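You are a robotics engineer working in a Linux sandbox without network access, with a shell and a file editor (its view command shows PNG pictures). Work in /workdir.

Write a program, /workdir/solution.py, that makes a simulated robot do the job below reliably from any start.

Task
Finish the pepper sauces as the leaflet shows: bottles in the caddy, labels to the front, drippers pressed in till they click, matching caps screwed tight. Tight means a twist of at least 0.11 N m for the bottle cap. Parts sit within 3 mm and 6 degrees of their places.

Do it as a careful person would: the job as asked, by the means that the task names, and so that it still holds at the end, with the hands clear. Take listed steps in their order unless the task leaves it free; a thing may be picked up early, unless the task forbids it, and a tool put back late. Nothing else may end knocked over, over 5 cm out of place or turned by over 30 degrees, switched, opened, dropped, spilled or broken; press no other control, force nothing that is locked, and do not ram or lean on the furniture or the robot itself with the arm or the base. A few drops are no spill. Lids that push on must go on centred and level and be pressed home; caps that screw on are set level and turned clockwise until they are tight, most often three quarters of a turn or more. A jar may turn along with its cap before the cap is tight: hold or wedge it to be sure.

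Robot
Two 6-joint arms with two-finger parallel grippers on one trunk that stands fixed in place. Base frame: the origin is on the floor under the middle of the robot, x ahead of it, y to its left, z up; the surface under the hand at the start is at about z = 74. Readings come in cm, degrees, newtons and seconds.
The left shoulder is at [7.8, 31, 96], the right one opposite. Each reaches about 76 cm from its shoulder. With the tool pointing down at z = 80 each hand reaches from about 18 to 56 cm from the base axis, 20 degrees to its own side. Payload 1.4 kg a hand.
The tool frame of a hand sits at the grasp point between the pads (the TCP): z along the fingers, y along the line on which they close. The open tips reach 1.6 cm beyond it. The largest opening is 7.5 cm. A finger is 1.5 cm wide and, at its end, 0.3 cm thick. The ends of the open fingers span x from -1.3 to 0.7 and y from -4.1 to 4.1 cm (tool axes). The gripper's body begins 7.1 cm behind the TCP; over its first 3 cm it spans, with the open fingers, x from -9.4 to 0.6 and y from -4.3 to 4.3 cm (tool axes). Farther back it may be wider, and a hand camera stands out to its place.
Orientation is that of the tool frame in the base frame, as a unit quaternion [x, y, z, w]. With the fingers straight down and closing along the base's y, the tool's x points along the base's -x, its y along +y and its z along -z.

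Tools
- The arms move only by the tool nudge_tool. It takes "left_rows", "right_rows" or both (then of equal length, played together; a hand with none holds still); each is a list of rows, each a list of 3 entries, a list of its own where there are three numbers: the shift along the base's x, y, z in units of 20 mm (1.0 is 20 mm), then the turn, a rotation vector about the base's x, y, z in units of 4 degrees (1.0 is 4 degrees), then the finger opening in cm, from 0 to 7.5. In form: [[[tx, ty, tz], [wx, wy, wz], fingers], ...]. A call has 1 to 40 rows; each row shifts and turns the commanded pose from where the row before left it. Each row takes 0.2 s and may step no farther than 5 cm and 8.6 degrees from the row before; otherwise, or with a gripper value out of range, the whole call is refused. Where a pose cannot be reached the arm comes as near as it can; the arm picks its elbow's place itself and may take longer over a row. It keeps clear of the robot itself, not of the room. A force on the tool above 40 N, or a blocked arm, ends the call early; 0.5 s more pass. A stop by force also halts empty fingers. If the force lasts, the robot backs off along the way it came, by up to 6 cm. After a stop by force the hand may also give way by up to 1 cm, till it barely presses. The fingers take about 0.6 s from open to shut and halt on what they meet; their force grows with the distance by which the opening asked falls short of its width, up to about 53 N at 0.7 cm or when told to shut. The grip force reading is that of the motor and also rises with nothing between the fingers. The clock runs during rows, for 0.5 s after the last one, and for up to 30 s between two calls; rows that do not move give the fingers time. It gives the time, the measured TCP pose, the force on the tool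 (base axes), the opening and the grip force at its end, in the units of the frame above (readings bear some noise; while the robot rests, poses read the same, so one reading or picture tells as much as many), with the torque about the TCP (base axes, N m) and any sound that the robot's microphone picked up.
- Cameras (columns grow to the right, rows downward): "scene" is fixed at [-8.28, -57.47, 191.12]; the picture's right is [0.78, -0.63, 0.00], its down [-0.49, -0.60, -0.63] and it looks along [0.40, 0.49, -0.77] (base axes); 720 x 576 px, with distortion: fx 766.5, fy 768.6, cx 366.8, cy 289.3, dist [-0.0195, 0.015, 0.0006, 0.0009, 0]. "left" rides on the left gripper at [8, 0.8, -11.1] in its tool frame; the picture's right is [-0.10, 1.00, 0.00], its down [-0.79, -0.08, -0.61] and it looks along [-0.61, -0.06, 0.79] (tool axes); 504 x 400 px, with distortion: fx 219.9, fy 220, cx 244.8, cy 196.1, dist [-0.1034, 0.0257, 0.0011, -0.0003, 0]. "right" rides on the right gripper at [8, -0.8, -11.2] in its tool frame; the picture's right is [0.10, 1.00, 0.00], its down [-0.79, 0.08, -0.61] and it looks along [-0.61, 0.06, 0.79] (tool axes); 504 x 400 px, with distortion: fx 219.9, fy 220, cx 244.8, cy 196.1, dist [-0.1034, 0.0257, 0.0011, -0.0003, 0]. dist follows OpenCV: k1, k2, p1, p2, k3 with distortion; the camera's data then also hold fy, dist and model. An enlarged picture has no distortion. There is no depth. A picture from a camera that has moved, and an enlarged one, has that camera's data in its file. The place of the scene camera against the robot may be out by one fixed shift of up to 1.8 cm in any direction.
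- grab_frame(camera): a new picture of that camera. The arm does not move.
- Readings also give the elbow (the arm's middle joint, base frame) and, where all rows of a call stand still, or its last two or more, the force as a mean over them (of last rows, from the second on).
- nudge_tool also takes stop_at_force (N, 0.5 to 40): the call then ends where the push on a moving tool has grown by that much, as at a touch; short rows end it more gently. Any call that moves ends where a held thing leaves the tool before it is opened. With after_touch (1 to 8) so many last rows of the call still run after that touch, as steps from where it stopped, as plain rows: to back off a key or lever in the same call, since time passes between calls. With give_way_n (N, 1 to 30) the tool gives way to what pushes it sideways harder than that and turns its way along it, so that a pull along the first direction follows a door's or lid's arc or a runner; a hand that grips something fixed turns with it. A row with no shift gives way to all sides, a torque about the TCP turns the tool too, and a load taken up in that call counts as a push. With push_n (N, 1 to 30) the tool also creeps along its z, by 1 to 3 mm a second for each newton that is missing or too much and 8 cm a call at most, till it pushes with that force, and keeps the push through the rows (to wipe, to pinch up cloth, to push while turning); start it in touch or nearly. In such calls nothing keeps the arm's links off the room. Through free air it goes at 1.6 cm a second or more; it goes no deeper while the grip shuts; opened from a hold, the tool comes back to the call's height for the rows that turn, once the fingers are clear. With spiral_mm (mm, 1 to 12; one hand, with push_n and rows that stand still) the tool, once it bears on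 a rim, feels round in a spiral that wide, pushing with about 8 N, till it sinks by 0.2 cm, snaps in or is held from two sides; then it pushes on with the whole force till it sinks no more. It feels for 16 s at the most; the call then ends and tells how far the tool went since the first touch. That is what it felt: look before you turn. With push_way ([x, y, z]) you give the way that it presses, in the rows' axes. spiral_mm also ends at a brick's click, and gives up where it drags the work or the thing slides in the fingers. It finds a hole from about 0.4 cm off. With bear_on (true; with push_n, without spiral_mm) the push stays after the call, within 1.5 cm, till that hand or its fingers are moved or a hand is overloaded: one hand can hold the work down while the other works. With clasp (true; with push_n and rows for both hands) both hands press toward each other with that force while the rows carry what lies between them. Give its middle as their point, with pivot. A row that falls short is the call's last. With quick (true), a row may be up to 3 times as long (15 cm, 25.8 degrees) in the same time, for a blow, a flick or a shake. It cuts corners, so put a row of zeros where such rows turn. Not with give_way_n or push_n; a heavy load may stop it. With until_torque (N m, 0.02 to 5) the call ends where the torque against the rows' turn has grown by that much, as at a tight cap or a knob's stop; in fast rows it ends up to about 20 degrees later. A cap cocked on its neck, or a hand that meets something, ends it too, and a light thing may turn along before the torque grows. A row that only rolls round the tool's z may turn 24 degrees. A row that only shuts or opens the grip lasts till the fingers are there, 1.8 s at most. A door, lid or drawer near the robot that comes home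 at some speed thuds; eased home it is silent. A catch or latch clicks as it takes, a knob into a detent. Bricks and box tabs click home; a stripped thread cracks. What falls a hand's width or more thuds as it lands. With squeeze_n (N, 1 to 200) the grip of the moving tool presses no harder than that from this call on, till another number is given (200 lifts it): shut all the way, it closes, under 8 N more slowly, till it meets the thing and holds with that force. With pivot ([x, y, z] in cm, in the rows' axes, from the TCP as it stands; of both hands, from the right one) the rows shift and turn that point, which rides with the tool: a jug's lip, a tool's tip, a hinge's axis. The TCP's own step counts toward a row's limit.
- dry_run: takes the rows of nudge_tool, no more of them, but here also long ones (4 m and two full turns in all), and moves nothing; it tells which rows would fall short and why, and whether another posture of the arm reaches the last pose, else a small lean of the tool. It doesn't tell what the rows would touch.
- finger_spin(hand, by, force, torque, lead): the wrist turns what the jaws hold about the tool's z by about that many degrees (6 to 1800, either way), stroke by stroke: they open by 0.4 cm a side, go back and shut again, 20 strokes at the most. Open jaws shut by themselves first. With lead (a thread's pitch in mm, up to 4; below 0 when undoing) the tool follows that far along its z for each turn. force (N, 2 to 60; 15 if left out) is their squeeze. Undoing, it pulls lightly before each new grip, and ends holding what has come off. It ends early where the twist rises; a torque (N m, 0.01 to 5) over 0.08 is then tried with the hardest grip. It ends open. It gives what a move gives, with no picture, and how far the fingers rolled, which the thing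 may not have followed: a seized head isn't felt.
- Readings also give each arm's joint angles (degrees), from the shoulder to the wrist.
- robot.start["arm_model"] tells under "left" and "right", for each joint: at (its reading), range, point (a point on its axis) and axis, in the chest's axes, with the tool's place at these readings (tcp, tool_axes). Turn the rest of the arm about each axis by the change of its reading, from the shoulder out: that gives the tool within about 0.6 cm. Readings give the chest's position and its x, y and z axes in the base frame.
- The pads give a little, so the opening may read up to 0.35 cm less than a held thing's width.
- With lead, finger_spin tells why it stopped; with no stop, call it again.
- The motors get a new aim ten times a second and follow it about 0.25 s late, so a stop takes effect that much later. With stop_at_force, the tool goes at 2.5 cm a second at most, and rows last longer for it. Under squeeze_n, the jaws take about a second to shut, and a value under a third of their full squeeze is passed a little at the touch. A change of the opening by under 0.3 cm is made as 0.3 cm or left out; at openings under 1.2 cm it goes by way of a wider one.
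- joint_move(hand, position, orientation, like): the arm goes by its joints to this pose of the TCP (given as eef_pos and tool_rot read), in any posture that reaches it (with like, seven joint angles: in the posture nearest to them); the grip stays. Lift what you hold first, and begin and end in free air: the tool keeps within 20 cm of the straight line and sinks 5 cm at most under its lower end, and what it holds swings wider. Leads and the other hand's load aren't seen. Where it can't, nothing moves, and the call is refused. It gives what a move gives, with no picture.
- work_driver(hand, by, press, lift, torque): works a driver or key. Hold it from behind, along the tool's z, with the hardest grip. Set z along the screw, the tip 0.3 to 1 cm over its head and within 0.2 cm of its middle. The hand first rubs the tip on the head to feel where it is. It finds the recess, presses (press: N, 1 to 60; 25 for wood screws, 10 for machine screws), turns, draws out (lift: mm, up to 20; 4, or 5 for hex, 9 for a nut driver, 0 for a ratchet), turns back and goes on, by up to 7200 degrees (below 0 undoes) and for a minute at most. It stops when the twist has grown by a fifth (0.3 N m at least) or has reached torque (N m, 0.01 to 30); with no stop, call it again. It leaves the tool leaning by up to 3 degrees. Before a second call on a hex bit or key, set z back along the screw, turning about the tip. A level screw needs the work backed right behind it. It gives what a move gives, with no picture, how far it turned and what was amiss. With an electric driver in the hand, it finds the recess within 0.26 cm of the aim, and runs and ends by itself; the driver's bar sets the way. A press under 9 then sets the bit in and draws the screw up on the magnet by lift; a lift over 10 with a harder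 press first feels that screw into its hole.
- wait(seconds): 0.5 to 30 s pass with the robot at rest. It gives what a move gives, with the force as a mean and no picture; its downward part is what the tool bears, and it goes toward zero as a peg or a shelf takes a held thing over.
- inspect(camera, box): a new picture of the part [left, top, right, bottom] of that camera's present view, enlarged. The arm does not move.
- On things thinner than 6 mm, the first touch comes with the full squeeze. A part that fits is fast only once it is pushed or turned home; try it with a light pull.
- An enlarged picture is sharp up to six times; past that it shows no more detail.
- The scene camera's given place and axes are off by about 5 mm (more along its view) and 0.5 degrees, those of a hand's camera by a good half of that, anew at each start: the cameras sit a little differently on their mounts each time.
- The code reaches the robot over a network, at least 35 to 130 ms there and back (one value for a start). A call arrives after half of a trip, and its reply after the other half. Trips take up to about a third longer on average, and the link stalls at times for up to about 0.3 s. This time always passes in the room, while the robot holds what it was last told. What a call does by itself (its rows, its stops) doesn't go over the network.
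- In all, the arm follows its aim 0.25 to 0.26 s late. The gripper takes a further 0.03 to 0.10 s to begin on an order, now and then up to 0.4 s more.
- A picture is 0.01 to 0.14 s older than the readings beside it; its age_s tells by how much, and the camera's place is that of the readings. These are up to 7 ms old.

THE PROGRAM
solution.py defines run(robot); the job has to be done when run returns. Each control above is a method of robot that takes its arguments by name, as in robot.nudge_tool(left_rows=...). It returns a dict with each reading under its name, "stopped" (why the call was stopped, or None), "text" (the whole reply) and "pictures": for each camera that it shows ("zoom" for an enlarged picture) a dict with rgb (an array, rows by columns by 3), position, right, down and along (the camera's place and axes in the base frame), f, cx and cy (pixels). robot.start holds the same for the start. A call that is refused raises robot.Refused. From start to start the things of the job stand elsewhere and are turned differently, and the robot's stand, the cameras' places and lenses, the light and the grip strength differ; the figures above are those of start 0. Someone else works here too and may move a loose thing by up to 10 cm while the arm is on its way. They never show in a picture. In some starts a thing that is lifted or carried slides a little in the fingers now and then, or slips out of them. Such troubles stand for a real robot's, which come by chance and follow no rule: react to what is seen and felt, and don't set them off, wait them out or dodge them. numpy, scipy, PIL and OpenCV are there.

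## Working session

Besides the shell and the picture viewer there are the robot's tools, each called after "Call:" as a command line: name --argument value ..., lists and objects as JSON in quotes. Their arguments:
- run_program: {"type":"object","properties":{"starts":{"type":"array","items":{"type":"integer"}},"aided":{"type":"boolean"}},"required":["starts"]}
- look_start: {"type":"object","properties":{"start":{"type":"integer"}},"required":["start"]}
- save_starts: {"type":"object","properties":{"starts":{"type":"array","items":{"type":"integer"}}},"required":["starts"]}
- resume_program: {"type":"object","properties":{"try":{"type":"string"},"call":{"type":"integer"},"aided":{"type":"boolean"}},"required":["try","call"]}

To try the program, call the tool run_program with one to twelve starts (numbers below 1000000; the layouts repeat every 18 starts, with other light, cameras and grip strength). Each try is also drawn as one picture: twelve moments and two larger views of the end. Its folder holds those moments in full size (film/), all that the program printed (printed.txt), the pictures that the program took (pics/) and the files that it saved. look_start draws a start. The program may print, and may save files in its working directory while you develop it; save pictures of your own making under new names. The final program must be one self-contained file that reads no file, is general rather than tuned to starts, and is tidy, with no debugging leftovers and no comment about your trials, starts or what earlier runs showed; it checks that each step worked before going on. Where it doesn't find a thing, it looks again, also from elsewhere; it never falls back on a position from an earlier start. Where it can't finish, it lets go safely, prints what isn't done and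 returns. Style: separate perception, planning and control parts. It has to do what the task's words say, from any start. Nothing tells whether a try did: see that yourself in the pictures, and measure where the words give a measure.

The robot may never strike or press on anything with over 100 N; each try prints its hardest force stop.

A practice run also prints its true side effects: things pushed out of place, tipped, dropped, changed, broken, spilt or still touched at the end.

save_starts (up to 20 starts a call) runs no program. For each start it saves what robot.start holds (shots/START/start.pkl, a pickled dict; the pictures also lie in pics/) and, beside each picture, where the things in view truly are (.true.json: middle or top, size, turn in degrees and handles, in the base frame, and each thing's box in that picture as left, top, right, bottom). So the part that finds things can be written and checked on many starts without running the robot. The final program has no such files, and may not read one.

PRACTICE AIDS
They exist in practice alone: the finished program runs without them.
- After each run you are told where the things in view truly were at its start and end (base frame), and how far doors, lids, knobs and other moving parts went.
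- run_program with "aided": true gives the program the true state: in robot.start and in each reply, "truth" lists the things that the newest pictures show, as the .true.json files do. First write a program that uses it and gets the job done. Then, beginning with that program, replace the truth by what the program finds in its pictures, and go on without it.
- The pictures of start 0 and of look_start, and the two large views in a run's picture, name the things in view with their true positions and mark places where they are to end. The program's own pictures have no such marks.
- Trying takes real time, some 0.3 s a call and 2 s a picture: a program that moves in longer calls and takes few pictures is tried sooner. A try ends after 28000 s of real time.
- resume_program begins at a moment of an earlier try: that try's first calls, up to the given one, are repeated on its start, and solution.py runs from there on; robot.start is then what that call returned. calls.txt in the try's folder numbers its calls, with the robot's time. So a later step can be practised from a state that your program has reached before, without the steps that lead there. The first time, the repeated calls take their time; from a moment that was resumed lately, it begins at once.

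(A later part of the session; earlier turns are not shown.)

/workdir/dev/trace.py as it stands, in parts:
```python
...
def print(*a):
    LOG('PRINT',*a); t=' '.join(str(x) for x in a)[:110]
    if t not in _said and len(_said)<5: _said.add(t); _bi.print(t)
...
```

View /workdir/runs/042_start163/film.png

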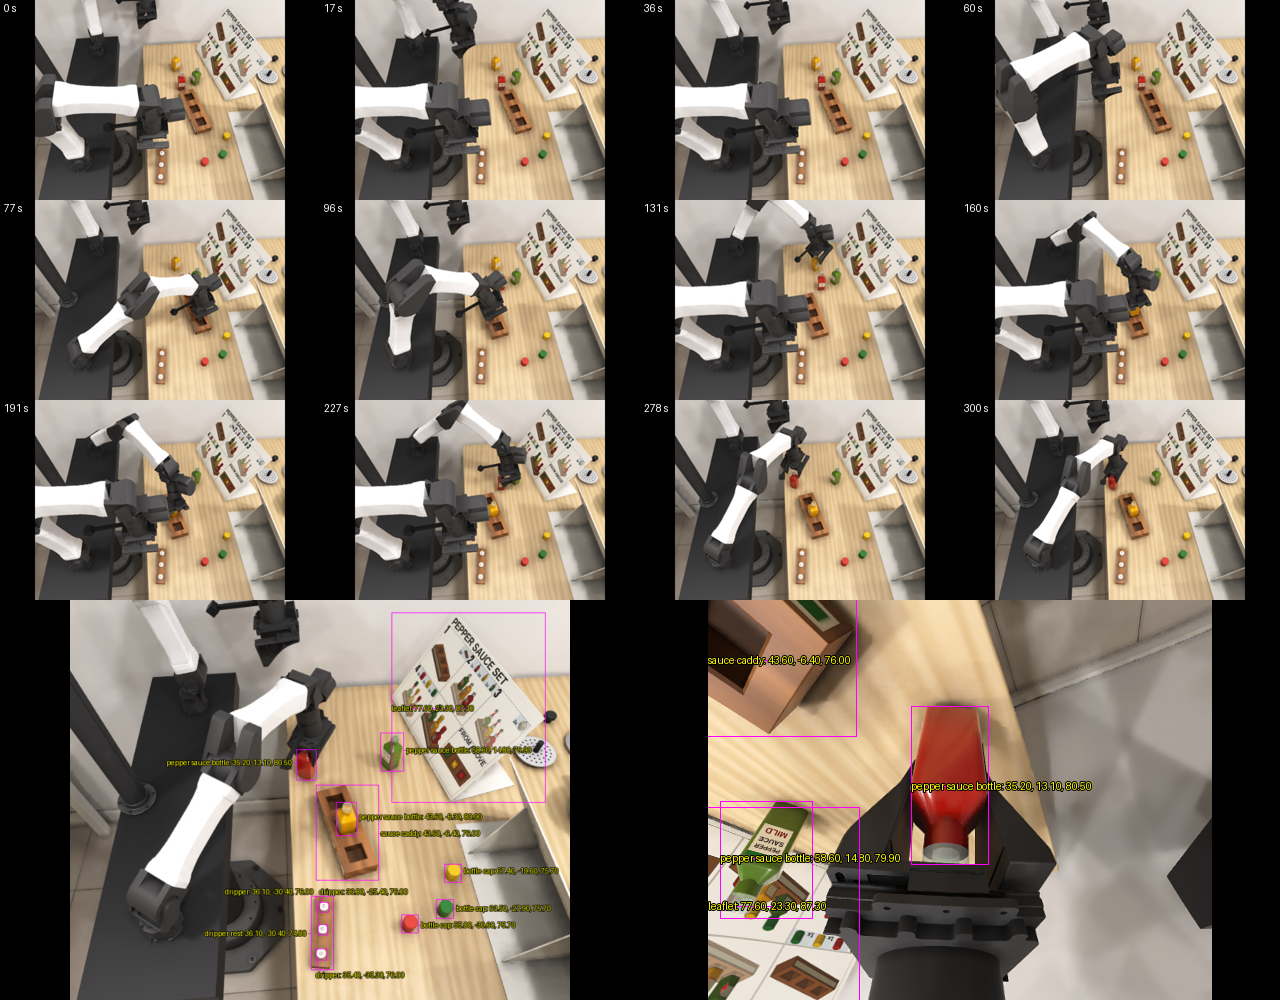

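```bash
cd /workdir/dev; cat > ../solution.py <<'E'
def run(robot):
    print(robot.start['text'][:1200])
E
sed -n 205,211p ../runs/041_start159/calls.txt; sed -n 1,3p ../runs/041_start159/calls.txt; wc -l ../runs/041_start159/calls.txt; tail -1 ../runs/041_start159/log.txt | cut -c1-60
```

```text
205 357.8 s inspect
206 359.7 s inspect
207 379.3 s nudge_tool
208 380.1 s nudge_tool
209 380.2 s inspect
210 381.4 s nudge_tool
211 381.5 s inspect
1 0.1 s inspect
2 3.0 s nudge_tool
3 3.1 s inspect
566 ../runs/041_start159/calls.txt
```

Call:
resume_program --try "041_start159" --call 208 --aided true

```text
start 159: the program ran to its end; ended at 380 s after 0 calls; force stops 0; side effects: none; picture: runs/043_start159/film.png
truly, at the start (base frame, cm): sauce caddy middle [36.1, 10.9, 76.0], turned -23.0 degrees; pepper sauce bottle middle [34.1, 26.6, 79.9], turned -77.0 degrees; pepper sauce bottle middle [39.3, 50.8, 79.9], turned -65.0 degrees; pepper sauce bottle middle [40.6, 39.2, 79.9], turned -122.0 degrees; dripper middle [32.3, -5.4, 76.0], turned -110.0 degrees; bottle cap middle [38.8, -21.7, 75.7], turned -96.0 degrees; dripper middle [30.6, -10.1, 76.0], turned -110.0 degrees; bottle cap middle [39.5, -5.8, 75.7], turned -93.0 degrees; dripper middle [28.9, -14.8, 76.0], turned -110.0 degrees; bottle cap middle [42.3, -12.5, 75.7], turned -126.0 degrees; dripper rest middle [30.6, -10.1, 74.8], turned -110.0 degrees; leaflet middle [62.2, 42.0, 87.3], turned -89.0 degrees
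truly, at the end (base frame, cm): sauce caddy middle [35.5, 10.1, 76.0], turned -24.0 degrees; pepper sauce bottle middle [28.6, 13.3, 80.9], turned -25.0 degrees; pepper sauce bottle middle [35.4, 10.1, 80.9], turned -24.0 degrees; pepper sauce bottle middle [42.3, 7.1, 80.9], turned -24.0 degrees; dripper middle [32.3, -5.4, 76.0], turned -110.0 degrees; bottle cap middle [38.8, -21.7, 75.7], turned -96.0 degrees; dripper middle [30.6, -10.1, 76.0], turned -110.0 degrees; bottle cap middle [39.5, -5.8, 75.7], turned -93.0 degrees; dripper middle [28.9, -14.8, 76.0], turned -110.0 degrees; bottle cap middle [42.3, -12.5, 75.7], turned -126.0 degrees; dripper rest middle [30.6, -10.1, 74.8], turned -110.0 degrees; measuring cup middle [25.0, -46.0, 93.6], turned -90.0 degrees; rice jar middle [36.5, -48.0, 99.2], turned -80.0 degrees; lid middle [36.5, -48.0, 107.7], turned -80.0 degrees; rice cooker heat dial middle [47.3, -55.0, 96.2], turned to 210.0 degrees (shut 210.0, open 0.0); leaflet middle [66.6, -7.0, 87.3], turned 90.0 degrees
truly, parts that move: rice cooker heat dial turns from 210 (shut) to 0 (open) degrees: 210 at the start, 210 to 210 on the way, 210 at the end
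clock: 380.1
left_eef_pos: [30.51, -10.54, 90.18]
left_tool_rot: [0.862, 0.506, -0.021, 0.018]
left_force: [-1.6, 3.2, -0.5]
left_torque: [-0.05, 0.07, 0.0]
left_grip_width: 3.63
left_gripper_force: 0.1
left_joint angles: [62.5, 55.5, 0.0, 40.3, 81.9, 87.8, -56.6]
left_elbow: [16.99, 8.89, 110.89]
left hand out of reach, approached as far as the arm can: row 1 (row 1: the arm would meet the other arm; short by 0.5 cm and 3.0 degrees)
right_eef_pos: [27.37, -29.65, 102.86]
right_tool_rot: [-0.004, 0.996, -0.009, 0.092]
right_force: [0.1, 0.3, 0.0]
right_torque: [-0.01, -0.01, -0.01]
right_grip_width: 7.49
right_gripper_force: 0.1
right_joint angles: [1.7, -11.7, 0.0, 103.1, 78.1, 91.3, 1.1]
right_elbow: [2.6, -30.1, 121.81]
left joints allow a turn about the tool's z of: [60.0, 0.0]
chest position: [0.0, -0.02, 96.01]
chest axes: [[1.0, 0.0, 0.0], [0.0, 1.0, 0.0], [0.0, 0.0, 1.0]]
```

```bash
cd /workdir/dev; ls; wc -l src/*.py; cat build.sh; cat ed.py
```

```text
al.py
all.py
an10.py
an11.py
an12.py
an13.py
an14.py
an2.py
an3.py
an4.py
an5.py
an6.py
an7.py
an8.py
an9.py
build.sh
cad.pkl
cadt.py
cal.py
cal2.py
cal3.py
cal4.py
capon.py
col.py
d11.py
d114.py
dbg.py
dfit.py
dfit2.py
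dr.py
dsel.pkl
dz.py
e1.py
e10.py
e11.py
e12.py
e13.py
e14.py
e15.py
e16.py
e17.py
e2.py
e3.py
e4.py
e5.py
e6.py
e7.py
e8.py
e9.py
ed.py
ed1.py
ed2.py
edge.pkl
elb.py
ent.py
exp_drop.py
exp_inj2.py
exp_inject.py
exp_mount.py
exp_press.py
exp_push.py
exp_regrip.py
exp_spiral.py
fing.py
fit0.py
g1.py
g2.py
geo.py
held.py
kin.py
lay.pkl
lay.py
lg.sh
lie.py
lie2.py
lie3.py
mini.py
mos.py
nfit.py
nsel.pkl
off.py
pl.sh
plan.py
plat.py
reach.py
rel.py
res.py
src
src_old1
src_old10
src_old11
src_old12
src_old2
src_old3
src_old4
src_old5
src_old6
src_old7
src_old8
src_old9
stats.py
t1.py
t_lie.py
t_me.py
t_slid.py
trace.py
wide.py
wood2.py
xlib.py
   320 src/a_geometry.py
   318 src/b_perception.py
   230 src/b_scene.py
   186 src/c_planning.py
   321 src/c_tasks.py
   305 src/d_control.py
   175 src/e_looking.py
   449 src/f_job.py
  2304 total
#!/bin/bash
cd /workdir/dev
if [ "$1" = final ]; then cat src/*.py > ../solution.py; else cat src/*.py trace.py "$@" > ../solution.py; fi
python3 -m py_compile ../solution.py && wc -l ../solution.py
def sub(path,old,new,count=1):
    p='/workdir/dev/'+(path if '/' in path or path.endswith('.py') else 'src/'+path+'.py'); s=open(p).read()
    assert old in s,('missing',path,old[:60]); open(p,'w').write(s.replace(old,new) if count==0 else s.replace(old,new,count))
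def between(path,a,b,new):
    p='/workdir/dev/'+(path if path.endswith('.py') else 'src/'+path+'.py'); s=open(p).read()
    i=s.index(a); j=s.index(b,i+1) if b else len(s); open(p,'w').write(s[:i]+new+s[j:])
```

```bash
cd /workdir/dev; cat src/a_geometry.py src/b_perception.py
```

```text
"""Finish the pepper sauce set: bottles into the caddy, drippers pressed in, caps screwed tight.

Lengths are in cm and angles in degrees. A pose is a 4 x 4 matrix in the base frame.
The file has five parts: geometry, perception, planning, control and the job itself.
"""
import contextlib
import functools
import itertools

import cv2
import numpy as np
from numpy.linalg import inv, norm
from scipy.ndimage import gaussian_filter1d
from scipy.spatial.transform import Rotation

# ======================================================================================
# Geometry: poses and the shapes of the parts and of the hand
# ======================================================================================

TABLE = 74.0
UP = np.array([0.0, 0.0, 1.0])
COLOURS = ("green", "yellow", "red")    # left to right, as on the leaflet and the caddy's strip
POCKET_PITCH, POCKET_FLOOR, CADDY_TOP = 7.5, 1.0, 4.0
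BOTTLE_TOP, CAP_TOP, REST_TOP, REST_PITCH = 11.8, 3.5, 1.6, 5.0
CAP_LOOSE, CAP_TIGHT = BOTTLE_TOP - 0.65, BOTTLE_TOP - 1.25     # where a cap's rim stands on its bottle
PLUG, FLANGE, SPOUT = 0.81, 0.93, 1.75  # a dripper's frame lies on the underside of its flange
FINGERTIP, OPEN = 1.6, 7.5


def turn(vector):
    """The rotation matrix of a rotation vector. Like the helpers below, it also takes stacks."""
    vector = np.array(vector, float)
    return Rotation.from_rotvec(vector.reshape(-1, 3), degrees=True).as_matrix().reshape(*vector.shape, 3)


def turn_of(frame):
    matrix = frame[..., :3, :3]
    return Rotation.from_matrix(matrix.reshape(-1, 3, 3)).as_rotvec(degrees=True).reshape(matrix.shape[:-1])


def about_z(angle):
    return turn(np.multiply.outer(angle, UP))


def spun(angle):
    return pose(rotation=about_z(angle))


def pose(position=(0, 0, 0), rotation=np.eye(3)):
    result = np.zeros((*np.broadcast_shapes(np.shape(position)[:-1], rotation.shape[:-2]), 4, 4))
    result[..., :3, :3], result[..., :3, 3], result[..., 3, 3] = rotation, position, 1
    return result


def place_of(frame):
    return frame[..., :3, 3]


def upright(place, yaw=0.0, z=TABLE):
    return pose(np.asarray(place, float)[..., :2] @ np.eye(2, 3) + z * UP, about_z(yaw))


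def apply(frame, points):
    offset = place_of(frame) if np.ndim(points) == 1 or frame.ndim == 2 else place_of(frame)[..., None, :]
    return np.asarray(points, float) @ frame[..., :3, :3].swapaxes(-1, -2) + offset


def shifted(frame, shift):
    return pose(shift) @ frame


def wrap(angle, period=360.0):
    return (angle + period / 2) % period - period / 2


def bearing(vector):
    return np.degrees(np.arctan2(vector[..., 1], vector[..., 0]))


def yaw_of(frame):
    return bearing(frame[..., :3, 0])


def tilt_of(frame):
    """How far a frame's z leans from the vertical, whether it points up or down."""
    return np.degrees(np.arccos(np.minimum(np.abs(frame[..., 2, 2]), 1)))


def levelled(frame, point):
    """The upright pose with the same turn about z that leaves one point of the frame where it is."""
    return pose(apply(frame, point), about_z(yaw_of(frame))) @ pose(-np.asarray(point, float))


def apart(a, b):
    return norm(a[..., :2, 3] - b[..., :2, 3], axis=-1)


def misfit(a, b):
    """How far two upright poses are apart, or turned against each other, as a share of what counts as out of place."""
    return np.maximum(apart(a, b) / 5, np.abs(wrap(yaw_of(a) - yaw_of(b))) / 30)


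def glide(start, end, shares):
    """Poses at some shares of the way from one upright pose to another."""
    shares = np.asarray(shares, float)
    return shifted(start @ spun(shares * wrap(yaw_of(end) - yaw_of(start))), np.multiply.outer(shares, place_of(end - start)))


def grid(*axes):
    return np.stack(np.meshgrid(*axes, indexing="ij"), -1).reshape(-1, len(axes)).astype(float)


def hand_pose(position, heading, tilt=0.0):
    """The fingers point down, then swing forward by `tilt`; the camera trails the heading."""
    return pose(position, about_z(heading) @ turn(np.multiply.outer(tilt, [0, -1, 0])) @ np.diag([-1.0, 1.0, -1.0]))


def heading_of(hand):
    return bearing(hand[..., :3, 1]) - 90.0


class Loft:
    """A solid through level sections, each a rounded rectangle.

    A section is (z, half length, half width, corner radius, mark[, x, y]). Its mark tells how its
    rim shows in a picture: 1 as a crease, 0 only in silhouette, -1 not dependably.
    """

    def __init__(self, sections, at=(0, 0, 0), hole=False, glass=False):
        table = np.array([(*row, 0, 0)[:7] for row in sections], float)
        table[:, [5, 6, 0]] += at
        self.table, self.hole, self.glass, self.sharp = table, hole, glass, table[:, 3].max() == 0
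        count = 1 if self.sharp else 9
        angles = np.concatenate([np.linspace(0, np.pi / 2, count) + k * np.pi / 2 for k in range(4)])
        signs = np.repeat([[1, 1], [-1, 1], [-1, -1], [1, -1]], count, 0)
        outward = np.c_[np.cos(angles), np.sin(angles)]
        self.rings = np.array([np.c_[signs * [a - r + 1e-4, b - r + 1e-4] + r * outward + [x, y],
                                     np.full(len(angles), z)] for z, a, b, r, _, x, y in table])
        self.next = np.roll(self.rings, -1, 1)
        self.normals = np.cross(self.next[1:] - self.rings[:-1], self.rings[1:] - self.next[:-1])

    def depth(self, points):
        """How far points lie inside the solid; negative outside."""
        z, table = points[..., 2], self.table
        a, b, r, x, y = (np.interp(z, table[:, 0], table[:, k]) for k in (1, 2, 3, 5, 6))
        dx, dy = np.abs(points[..., 0] - x) - a + r, np.abs(points[..., 1] - y) - b + r
        side = r - np.hypot(np.maximum(dx, 0), np.maximum(dy, 0)) - np.minimum(np.maximum(dx, dy), 0)
        return np.minimum(side, np.minimum(z - table[0, 0], table[-1, 0] - z + self.hole))

    def cloud(self, spacing=1.5):
        """Points that fill a sharp loft, or lie round the rims of a round one."""
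        if not self.sharp:
            return self.rings[:, ::4].reshape(-1, 3)
        table, points = self.table, []
        for z in np.linspace(table[0, 0], table[-1, 0], int(np.ptp(table[:, 0]) / spacing) + 2):
            a, b, x, y = (np.interp(z, table[:, 0], table[:, k]) for k in (1, 2, 5, 6))
            points.append(grid(*(np.linspace(m - h, m + h, int(2 * h / spacing) + 2) for m, h in ((x, a), (y, b))), [z]))
        return np.vstack(points)

    def edges(self, eye):
        """Starts and ends of the silhouette and crease segments, seen from `eye`."""
        facing = np.einsum("ijk,ijk->ij", self.normals, eye - self.rings[:-1]) > 0
        row = np.ones((1, facing.shape[1]), bool)
        faces = np.vstack([row & (eye[2] < self.table[0, 0]), facing, row & (eye[2] > self.table[-1, 0])])
        mark = self.table[:, 4:5]
        rim = ((faces[:-1] != faces[1:]) & (mark >= 0)) | ((faces[:-1] | faces[1:]) & (mark > 0))
        before = np.roll(facing, 1, 1)
        side = (facing | before) if self.sharp else (facing != before)
        if self.hole:
            rim, side = row & (mark > 0), side & False
        return (np.vstack([self.rings[rim], self.rings[:-1][side]]),
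                np.vstack([self.next[rim], self.rings[1:][side]]))


class Shape:
    """A union of lofts, of which one that is a hole is taken out of those before it.

    It looks the same after a turn of `period` about z, or is round. With a `lean` it is a part that has
    fallen over by that much, its top toward x; `kind` is then the shape of the part as it stands.
    """

    def __init__(self, *lofts, period=0, lean=0, kind=None):
        self.lofts, self.period, self.lean, self.kind = lofts, period, lean, kind or self
        self.solids = [loft for loft in lofts if not loft.hole]
        corners = np.vstack([loft.rings.reshape(-1, 3) for loft in self.solids])
        self.tipping = pose(rotation=turn([0, lean, 0])) @ pose(-kind.middle) if lean else pose()
        self.corners = apply(self.tipping, corners)
        low, high = self.corners.min(0), self.corners.max(0)
        self.middle, self.bottom = (low + high) / 2, low[2] * UP
        self.radius = norm(self.corners - self.middle, axis=1).max()
        self.cloud = apply(self.tipping, np.vstack([loft.cloud() for loft in self.solids]))
        first = Loft([(z, *high[:2], 0, 0) for z in (low[2], high[2])]) if lean else lofts[0]
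        rim = first.rings[0][::1 if first.sharp else 4]
        self.foot = np.linspace(rim, np.roll(rim, 1, 0), 12 if first.sharp else 2, endpoint=False).reshape(-1, 3)

    def resting(self, place, yaw=0.0):
        """Its pose on the table."""
        return upright(place, yaw, TABLE - self.bottom[2])

    def depth(self, points):
        depth, points = -np.inf, apply(inv(self.tipping), points) if self.lean else points
        for loft in self.lofts:
            depth = np.minimum(depth, -loft.depth(points)) if loft.hole else np.maximum(depth, loft.depth(points))
        return depth

    def edges(self, eye):
        starts, ends = zip(*(loft.edges(apply(inv(self.tipping), eye)) for loft in self.lofts))
        return apply(self.tipping, np.vstack(starts)), apply(self.tipping, np.vstack(ends))


def circle(z, radius, mark=0):
    return z, radius, radius, radius, mark


def dripper_head(z=0.0):
    return (Loft([circle(z, 0.99), circle(z + FLANGE, 1.0, 1), circle(z + 1.09, 0.51)]),
            Loft([circle(z + 1.09, 0.51, -1), circle(z + SPOUT, 0.305, 1)]),
            Loft([circle(z + SPOUT - 0.2, 0.12), circle(z + SPOUT, 0.12, 1)], hole=True))


@functools.lru_cache(64)
def hand_shape(opening):
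    """The two fingers and the gripper's body, in the tool frame."""
    profile = ((-7.5, -9.4, 2.2), (-5.2, -6.0, 2.2), (-3.0, -3.5, 1.3), (-1.3, -2.2, 0.6), (1.6, -0.35, 0.25))
    fingers = [Loft([(z, (0.58 - back) / 2, thick / 2, 0, 0, (0.58 + back) / 2, sign * (opening + thick) / 2)
                     for z, back, thick in profile]) for sign in (-1, 1)]
    return Shape(*fingers, Loft([(-11.0, 5.0, 5.6, 0, 0, -4.4, 0), (-6.0, 4.1, 5.6, 0, 0, -3.5, 0)]))


CADDY = Shape(Loft([(0, 11.8, 4.0, 0, -1), (CADDY_TOP, 11.8, 4.0, 0, 1)]),
              *(Loft([(POCKET_FLOOR, 2.07, 2.07, 0, 0), (3.77, 2.07, 2.07, 0, 1), (CADDY_TOP, 2.25, 2.25, 0, 1)],
                     (k * POCKET_PITCH, 0, 0), hole=True) for k in (-1, 0, 1)), period=180)
NECK = Shape(Loft([circle(9.0, 1.095, -1), circle(10.41, 1.107, -1)]),
             Loft([circle(10.41, 1.107, 1), circle(11.735, 1.113, 1), circle(BOTTLE_TOP, 1.075)], glass=True),
             Loft([circle(11.0, 0.647), circle(11.75, 0.647, 1), circle(BOTTLE_TOP, 0.9)], hole=True))
BOTTLE = Shape(Loft([(0, 1.97, 1.97, 0.5, 0), (7.8, 1.97, 1.97, 0.5, 0), (9.48, 0.79, 0.79, 0.17, -1)]), *NECK.lofts, period=90)
CAP = Shape(Loft([circle(0, 1.495), circle(3.33, 1.495, 1), circle(CAP_TOP, 1.35, 1)]),
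            Loft([circle(0, 1.2, 1), circle(0.01, 0.01)], hole=True))
DRIPPER_HEAD = Shape(*dripper_head())
DRIPPER = Shape(*dripper_head(), Loft([circle(-PLUG, 0.507), circle(-0.65, 0.64), circle(0, 0.64, -1)]))
PLUGGED = Shape(*BOTTLE.solids, *dripper_head(BOTTLE_TOP))
REST = Shape(Loft([(0, 7.5, 2.0, 0, -1), (REST_TOP, 7.5, 2.0, 0, 1)]), period=180)
TRUNK = Shape(Loft([(z, 4.0, 47.0, 0, 0) for z in (TABLE, TABLE + 12)], (11, 0, 0)))

# The ways in which a part can come to lie on the table, the upright one first.
LIES = {kind: [kind, *(Shape(*kind.lofts, period=360 * (lean < 180), lean=lean, kind=kind) for lean in leans)]
        for kind, leans in ((BOTTLE, [90]), (DRIPPER, [62, 90, 130]), (CAP, [90, 180]))}


@functools.lru_cache(16)
def laden_caddy(places):
    """The caddy with bottles standing in its pockets, at these places along it."""
    return Shape(*CADDY.lofts, *(Loft(loft.table, (x, 0, POCKET_FLOOR), loft.hole, loft.glass) for x in places for loft in BOTTLE.lofts))


class Trouble(Exception):
    """A step did not come off."""


class Moved(Trouble):
    """A thing is not where it was."""

    def __init__(self, thing):
        super().__init__(f"the {thing.name} is not where it was")
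        self.thing = thing


class Thing:
    """A part of the job. It rides on its carrier, which is another part or an arm, or lies loose."""

    def __init__(self, name, shape, colour):
        self.name, self.shape, self.colour = name, shape, colour
        self.faces = np.zeros(360 // (shape.period or 360))     # evidence for each side being the front
        self.astray = False         # whether it has got away, and so may lie any way up
        self.carrier = self.local = self.seat = None
        self.turned = 0.0           # how far a cap has been screwed on
        self.doubt = 0.0            # how far off its place may be
        self.sought = 0             # how many searches for it have come to nothing

    @property
    def known(self):
        return self.local is not None and (not self.seated or self.carrier.known)

    @property
    def seated(self):
        return isinstance(self.carrier, Thing)

    @property
    def base(self):
        """The thing at the bottom of its stack."""
        return self.carrier.base if self.seated else self

    @property
    def pose(self):
        if self.local is None:
            raise Trouble(f"the {self.name} has not been found")
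        return self.local if self.carrier is None else self.carrier.pose @ self.local

    def put(self, frame, carrier=None):
        self.carrier, self.local = carrier, frame if carrier is None else inv(carrier.pose) @ frame

    def sit(self, carrier, seat):
        self.carrier, self.local, self.seat = carrier, seat, seat

    def forget(self):
        self.carrier = self.local = None
        self.shape, self.astray = self.shape.kind, self.shape.kind in LIES
        self.faces[:] = 0

    def rides_on(self, other):
        return self.carrier is other or (self.seated and self.carrier.rides_on(other))

    @property
    def front(self):
        """The turn from its pose to the one that has its label or strip toward -y, or None while in doubt."""
        order = np.argsort(self.faces)
        best, second = self.faces[order[-1]], self.faces[order[-2]]
        if best - second > 0.5 and (best > 0.5 or second < -0.5):
            return spun(order[-1] * self.shape.period)
        return None


# ======================================================================================
# Perception: colour masks, coarse matching and edge fitting of the known shapes
# ======================================================================================

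USUAL_WOOD = np.array([0.15, 0.26, 5.12])


def chroma(rgb):
    """Log red over green, log green over blue, and log brightness."""
    log = np.log(cv2.GaussianBlur(rgb, (0, 0), 0.8).astype(np.float32) + 8)
    return np.dstack([log[..., 0] - log[..., 1], log[..., 1] - log[..., 2], log.mean(2)])


def camera_pose(picture):
    axes = np.array([picture["right"], picture["down"], picture["along"]]).T
    return pose(picture["position"], Rotation.from_matrix(axes).as_matrix())


class View:
    """A picture without distortion and the pose of its camera. Colours count from the table's wood."""
< truncated lines 343-380 >
... silhouette(self, shape, frame, glass=1):
        image = np.zeros(self.blind.shape, np.uint8)
        for loft in shape.solids:
            rings = np.clip(self.project(apply(frame @ shape.tipping, loft.rings)), -5000, 5000)
            for band in zip(rings[:-1], rings[1:]):
                hull = cv2.convexHull(np.rint(np.vstack(band)).astype(np.int32))
                cv2.fillConvexPoly(image, hull, glass if loft.glass else 1)
        return image

    def in_sight(self, points, others):
        """Which of the points are in open view, with none of the other things before them."""
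        toward = (self.eye - points) / norm(self.eye - points, axis=1, keepdims=True)
        sight, seen = points[:, None] + toward[:, None] * np.linspace(0.3, 18, 36)[:, None], self.lookup(self.blind, points)[1]
        for shape, frame in others:
            seen &= ~(shape.depth(apply(inv(frame), sight)) > -0.1).any(1)
        return seen

    def hidden(self, shape, frame, others):
        """Where the hand, or others of the things that stand nearer, hide a shape."""
        hidden, distance = self.blind > 0, norm(apply(frame, shape.middle) - self.eye)
        for other, other_frame in others:
            if norm(apply(other_frame, other.middle) - self.eye) < distance:
                hidden |= self.silhouette(other, other_frame) > 0
        return hidden

    def mask(self, colour):
        a, b, light = np.moveaxis(self.tint, 2, 0)
        if colour == "green":
            olive = (a < 0) & (b > 0.2) & ((b < 0.55) | (light < -0.6))
            return olive | (a < -0.19) & (b > -0.08) & (a < b - 0.3)
        if colour == "yellow":
            return (a > -0.15) & (a < 0.36) & (b > 0.28) & (b > 1.8 * a + 0.12) & ~self.mask("green")
        if colour == "red":
            return (a > 0.33) & (b < 0.9 * a - 0.27)
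        if colour == "brown":
            return (a > 0.09) & (a < 0.55) & (b > 0.9 * a - 0.27) & (b < 1.2 * a + 0.07)
        if colour == "white":
            return (a < -0.03) & (a > -0.25) & (b < -0.07) & (light > -0.75)
        if colour == "wood":
            return (np.abs(a - 0.01) < 0.08) & (b > -0.1) & (b < 0.2) & (light > -0.9)
        return (a > -0.17) & (a < 0.08) & (b > -0.35) & (b < 0.15)      # paper, in any light


def wood_colour(view):
    """The table's colour for this camera, from the stretch of it in front of the robot."""
    tint, seen = view.lookup(view.tint, grid(range(30, 60), range(-40, 40), [TABLE]))
    wood = tint[seen & (np.abs(tint[:, 0]) < 0.15) & (np.abs(tint[:, 1] - 0.03) < 0.16) & (tint[:, 2] > -0.8)]
    return USUAL_WOOD + (np.median(wood, 0) if len(wood) > 40 else 0)


def table_edge(view, nearest):
    """How near to the robot the picture shows unbroken table, going back from x = `nearest`."""
    wood = view.mask("wood") & (view.tint[..., 2] > -0.5)
    for x in np.arange(nearest, 12, -0.5):
        values, seen = view.lookup(wood, grid([x], range(-20, 21), [TABLE]))
        if seen.sum() < 12 or values[seen].mean() < 0.6:
            break
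        nearest = x
    return nearest


def visible_edges(view, shape, frame, others, spacing=4.0):
    """Points along the shape's edges that nothing hides, with the edges' directions."""
    eye = apply(inv(frame), view.eye)
    starts, ends = shape.edges(eye)
    lengths = norm(view.project(apply(frame, ends)) - view.project(apply(frame, starts)), axis=1).clip(1e-6, 2000)
    run = np.r_[0, np.cumsum(lengths)]
    at = np.arange(spacing / 2, run[-1], spacing)
    index = np.searchsorted(run, at) - 1
    along = (ends - starts)[index]
    points = starts[index] + along * ((at - run[index]) / lengths[index])[:, None]
    shown = view.lookup(view.blind, apply(frame, points))[1]
    points, along = points[shown], along[shown]
    toward = (eye - points) / norm(eye - points, axis=1, keepdims=True)
    sight = points[:, None] + toward[:, None] * np.r_[0, np.geomspace(0.1, 14, 30)][:, None]
    hidden = (shape.depth(sight) > 0.03).any(1)
    for other, other_frame in others:
        hidden |= (other.depth(apply(inv(other_frame) @ frame, sight)) > 0.03).any(1)
    return points[~hidden], along[~hidden] / norm(along[~hidden], axis=1, keepdims=True)


def edge_pixels(view, frame, points, along):
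    """Where edge points lie in the picture, and the directions across their edges."""
    pixels = view.project(apply(frame, points))
    tangents = view.project(apply(frame, points + 0.01 * along)) - pixels
    return pixels, tangents[:, ::-1] * [1, -1] / (norm(tangents, axis=1, keepdims=True) + 1e-12)


def edge_strength(slope):
    """A change of colour counts for more than one of brightness, which a shadow also makes."""
    grey = slope.mean(-1, keepdims=True)
    return np.sqrt(grey[..., 0] ** 2 + 3 * ((slope - grey) ** 2).sum(-1))


def profiles(image, pixels, normals, steps):
    """The image across each of the points, averaged a little way along the edge."""
    tangents = normals[:, ::-1] * [1, -1]
    taps = (pixels[:, None, None] + normals[:, None, None] * steps[:, None, None]
            + tangents[:, None, None] * np.arange(-2.0, 3.0)[:, None]).astype(np.float32).reshape(len(pixels), -1, 2)
    values = cv2.remap(np.float32(image), taps[..., 0], taps[..., 1], cv2.INTER_LINEAR, borderMode=cv2.BORDER_REPLICATE)
    return values.reshape(len(pixels), len(steps), 5, -1).mean(2)


def edge_peaks(view, pixels, normals, reach, mask=None, expected=None):
    """Offsets and strengths of the edges across each point: those of the picture, or those of a
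    mask that run the same way round as the expected one's."""
    steps = np.arange(-reach - 3, reach + 4.0)
    slope = gaussian_filter1d(profiles(view.log if mask is None else mask, pixels, normals, steps),
                              1.0, 1, order=1, mode="nearest")
    if mask is None:
        strength = edge_strength(slope)
    else:
        sense = np.rint(np.diff(profiles(expected, pixels, normals, np.array([-2.5, 2.5]))[..., 0]))
        strength = 0.25 * np.maximum(slope[..., 0] * sense, 0)
    before, here, after = strength[:, 2:-4], strength[:, 3:-3], strength[:, 4:-2]
    offsets = steps[3:-3] + 0.5 * (before - after) / np.minimum(before - 2 * here + after, -1e-6)
    return offsets, np.where((here > before) & (here >= after) & (here > 0.012), here, 0)


class Fit:
    """A fitted pose, with the share and the number of the edge points that the picture bears out."""

    def __init__(self, frame, share=0.0, count=0, spread=None):
        self.frame, self.share, self.count, self.score = frame, share, count, 0.0
        self.spread = np.full(6, 9.0) if spread is None else spread

    def merit(self):
        return self.share + self.score / 2

    @property
    def sure(self):
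        return self.share > 0.78 and self.score > 0.45 and self.count > 30


def fit_edges(view, shape, guess, slack, others=(), mask=None, axes=np.eye(4)):
    """Move the shape till its edges lie on the picture's, and first on a mask's outline if one is given.
    `slack` is the doubt in the guess: three shifts along and three turns about the `axes`."""
    axes, rough, reaches = np.kron(np.eye(2), axes[:3, :3]), () if mask is None else (16, 8), (5, 3, 3)
    prior = axes @ np.diag(np.r_[slack[:3], np.radians(slack[3:])] ** -2.0) @ axes.T
    frame = guess
    for stage, reach in enumerate((*rough, *reaches)):
        points, along = visible_edges(view, shape, frame, others)
        if len(points) < 10:
            return Fit(frame)
        pixels, normals = edge_pixels(view, frame, points, along)
        outline = (mask, view.silhouette(shape, frame, glass=0)) if stage < len(rough) else ()
        offsets, strengths = edge_peaks(view, pixels, normals, reach, *outline)
        for width in np.geomspace(0.6 * reach, max(0.25 * reach, 0.7), 4):
            world, middle = apply(frame, points), apply(frame, shape.middle)
            gaps = offsets - ((view.project(world) - pixels) * normals).sum(1, keepdims=True)
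            votes = np.sqrt(np.minimum(strengths / 0.08, 1)) * np.exp(-0.5 * (gaps / width) ** 2)
            best = np.arange(len(points)), votes.argmax(1)
            gap, vote = gaps[best], votes[best]
            local = (world - view.eye) @ view.frame[:3, :3]
            pull = np.c_[normals, -(normals * local[:, :2]).sum(1) / local[:, 2]] * view.f / local[:, 2:]
            pull = pull @ view.frame[:3, :3].T
            jacobian = np.c_[pull, np.cross(world - middle, pull)]
            weighted = jacobian.T * vote / (2 * width) ** 2
            back = np.r_[apply(guess, shape.middle) - middle, np.radians(turn_of(guess @ inv(frame)))]
            normal = weighted @ jacobian + prior
            step = np.linalg.solve(normal, weighted @ gap + prior @ back)
            rotation = turn(np.degrees(step[3:])) @ frame[:3, :3]
            frame = pose(middle + step[:3] - rotation @ shape.middle, rotation)
    good = (vote > 0.1) & (np.abs(gap) < 1.3)
    spread = np.sqrt(np.diag(inv(normal)))
    return Fit(frame, good.mean(), good.sum(), np.r_[spread[:3], np.degrees(spread[3:])])


def match_edges(view, shape, guess, radius, depth, others=()):
    """Try every place within `radius` across the view and `depth` along it, and give the one at
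    which the shape's edges meet the most edges of the picture."""
    points, along = visible_edges(view, shape, guess, others)
    if len(points) < 10:
        return guess
    local, normals = apply(inv(view.frame) @ guess, points), edge_pixels(view, guess, points, along)[1]
    middle = np.median(local, 0)
    scale = min(1.0, 30 * middle[2] / view.f / max(radius, 0.9))
    image = cv2.GaussianBlur(cv2.resize(view.log, None, fx=scale, fy=scale, interpolation=cv2.INTER_AREA), (0, 0), 0.9)
    down, right = np.gradient(image, axis=(0, 1))
    maps = [np.sqrt(np.minimum(edge_strength(right * np.cos(angle) + down * np.sin(angle)) / 0.08, 1))
            for angle in np.arange(8) * np.pi / 8]
    maps = np.array([np.pad(strength - cv2.GaussianBlur(strength, (0, 0), 3.0), 1) for strength in maps], np.float32)
    bins = np.rint(np.arctan2(normals[:, 1], normals[:, 0]) * 8 / np.pi).astype(int) % 8
    across, best = np.linspace(-radius, radius, 2 * int(radius * view.f * scale / middle[2]) + 3), (-np.inf,)
    for farther in np.linspace(-depth, depth, 2 * int(np.ceil(depth / 0.2)) + 1):
        shift = middle * farther / middle[2]
        moved = (local + shift)[:, None]
        pixels = view.f * (moved[..., :2] + across[:, None]) / np.maximum(moved[..., 2:], 0.5) + view.centre
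        x, y = np.moveaxis(np.clip(np.rint((pixels + 0.5) * scale + 0.5).astype(int), 0, np.array(maps.shape[:0:-1]) - 1), -1, 0)
        score = maps[bins[:, None, None], y[:, :, None], x[:, None, :]].mean(0) - 0.02 * np.add.outer(across ** 2, across ** 2) / radius ** 2
        row, column = np.unravel_index(score.argmax(), score.shape)
        best = max(best, (score[row, column], *(shift + [across[column], across[row], 0])))
    return shifted(guess, view.frame[:3, :3] @ best[1:])


def match_mask(view, shape, guess, mask, radius, others=()):
    """Slide the shape over its level, by up to `radius`, to where its silhouette best covers the
    mask and its surroundings do not. Gives the pose and a score from -1 to 1."""
    middle = apply(guess, shape.middle)
    per_cm = view.f / max(norm(middle - view.eye), 1.0)
    evidence, inside = np.where(view.hidden(shape, guess, others), 0, 2.0 * mask - 1), view.silhouette(shape, guess, glass=0)
    scale = min(1.0, 7.0 / per_cm * max(1.0, 3.0 / shape.radius))
    evidence, inside = (cv2.resize(image.astype(np.float32), None, fx=scale, fy=scale, interpolation=cv2.INTER_AREA)
                        for image in (evidence, inside))
    if inside.sum() < 6:
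        return guess, -1.0
    band = 2 * max(2, int(0.25 * np.sqrt(inside.sum()) ** 0.85)) + 1
    around = cv2.dilate(inside, np.ones((band, band))) - inside
    kernel = 0.6 * inside / inside.sum() - 0.4 * around / max(around.sum(), 1)
    x, y, w, h = cv2.boundingRect((kernel != 0).astype(np.uint8))
    pad = int(radius * per_cm * scale) + 1
    window = cv2.copyMakeBorder(evidence, pad, pad, pad, pad, cv2.BORDER_CONSTANT)[y:y + h + 2 * pad, x:x + w + 2 * pad]
    _, score, _, where = cv2.minMaxLoc(cv2.matchTemplate(window, kernel[y:y + h, x:x + w], cv2.TM_CCORR))
    moved = view.on_level(view.project(middle) + (np.array(where) - pad) / scale, middle[2])
    return shifted(guess, moved - middle), score


def match_pockets(view, guess, others):
    """Slide the caddy lengthwise to where its pockets cover the dark stretches of its top."""
    top = grid(np.arange(-14, 14, 0.1), (-1.5, 0, 1.5), [CADDY_TOP])
    light, seen = view.lookup(view.tint[..., 2], apply(guess, top))[0], view.in_sight(apply(guess, top), others)
    best = (0.5, guess)
    for shift in np.arange(-3, 3, 0.1):
        used, wood = seen & (np.abs(top[:, 0] - shift) < 11.5), np.abs(wrap(top[:, 0] - shift, POCKET_PITCH)) > 2.15
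        if min((used & wood).sum(), (used & ~wood).sum()) > 45:
            best = max(best, (np.corrcoef(light[used], wood[used])[0, 1], guess @ pose([shift, 0, 0])), key=lambda match: match[0])
    return best[1]


def fingertip_ray(view, tip):
    """The direction in which the open fingertip that is due at a point is seen, or None against a dark background."""
    half = int(view.f * 0.07)
    left, top = np.rint(view.project(tip) - half).astype(int)
    light = view.tint[max(top, 0):top + 2 * half, max(left, 0):left + 2 * half, 2]
    if light.shape != (2 * half, 2 * half):
        return None
    dark, bright = np.percentile(light[-half // 2:], 8), np.median(light[:half])
    level = np.log((np.exp(dark) + np.exp(bright)) / 2)
    _, labels, stats, _ = cv2.connectedComponentsWithStats((light < min(level, dark + 0.6)).astype(np.uint8))
    finger = np.bincount(labels[-1], minlength=2)[1:].argmax() + 1
    if bright - dark < 0.7 or finger >= len(stats) or stats[finger, cv2.CC_STAT_TOP] < 3:
        return None
    rows, columns = np.nonzero(labels == finger)
    apex = rows <= rows.min() + view.f * 0.004
    ray = view.ray([left + columns[apex].mean(), top + rows.min() - 0.5])
    return ray / norm(ray) if np.ptp(columns[apex]) < view.f * 0.025 else None


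def consensus(rays):
    """The mean of the two directions that agree best, and how far they differ; the only one, with no such proof."""
    pairs = [((a + b) / 2, norm(a - b)) for a, b in itertools.combinations(rays, 2)]
    return min(pairs, key=lambda pair: pair[1], default=(rays[0], np.inf))


def crossing(points, rays):
    """Where the lines through some points along some directions come nearest, and by how much they miss it."""
    across = [np.eye(3) - np.outer(ray, ray) / (ray @ ray) for ray in rays]
    middle = np.linalg.solve(sum(across), sum(matrix @ point for matrix, point in zip(across, points)))
    return middle, norm(across[0] @ (middle - points[0]))
```

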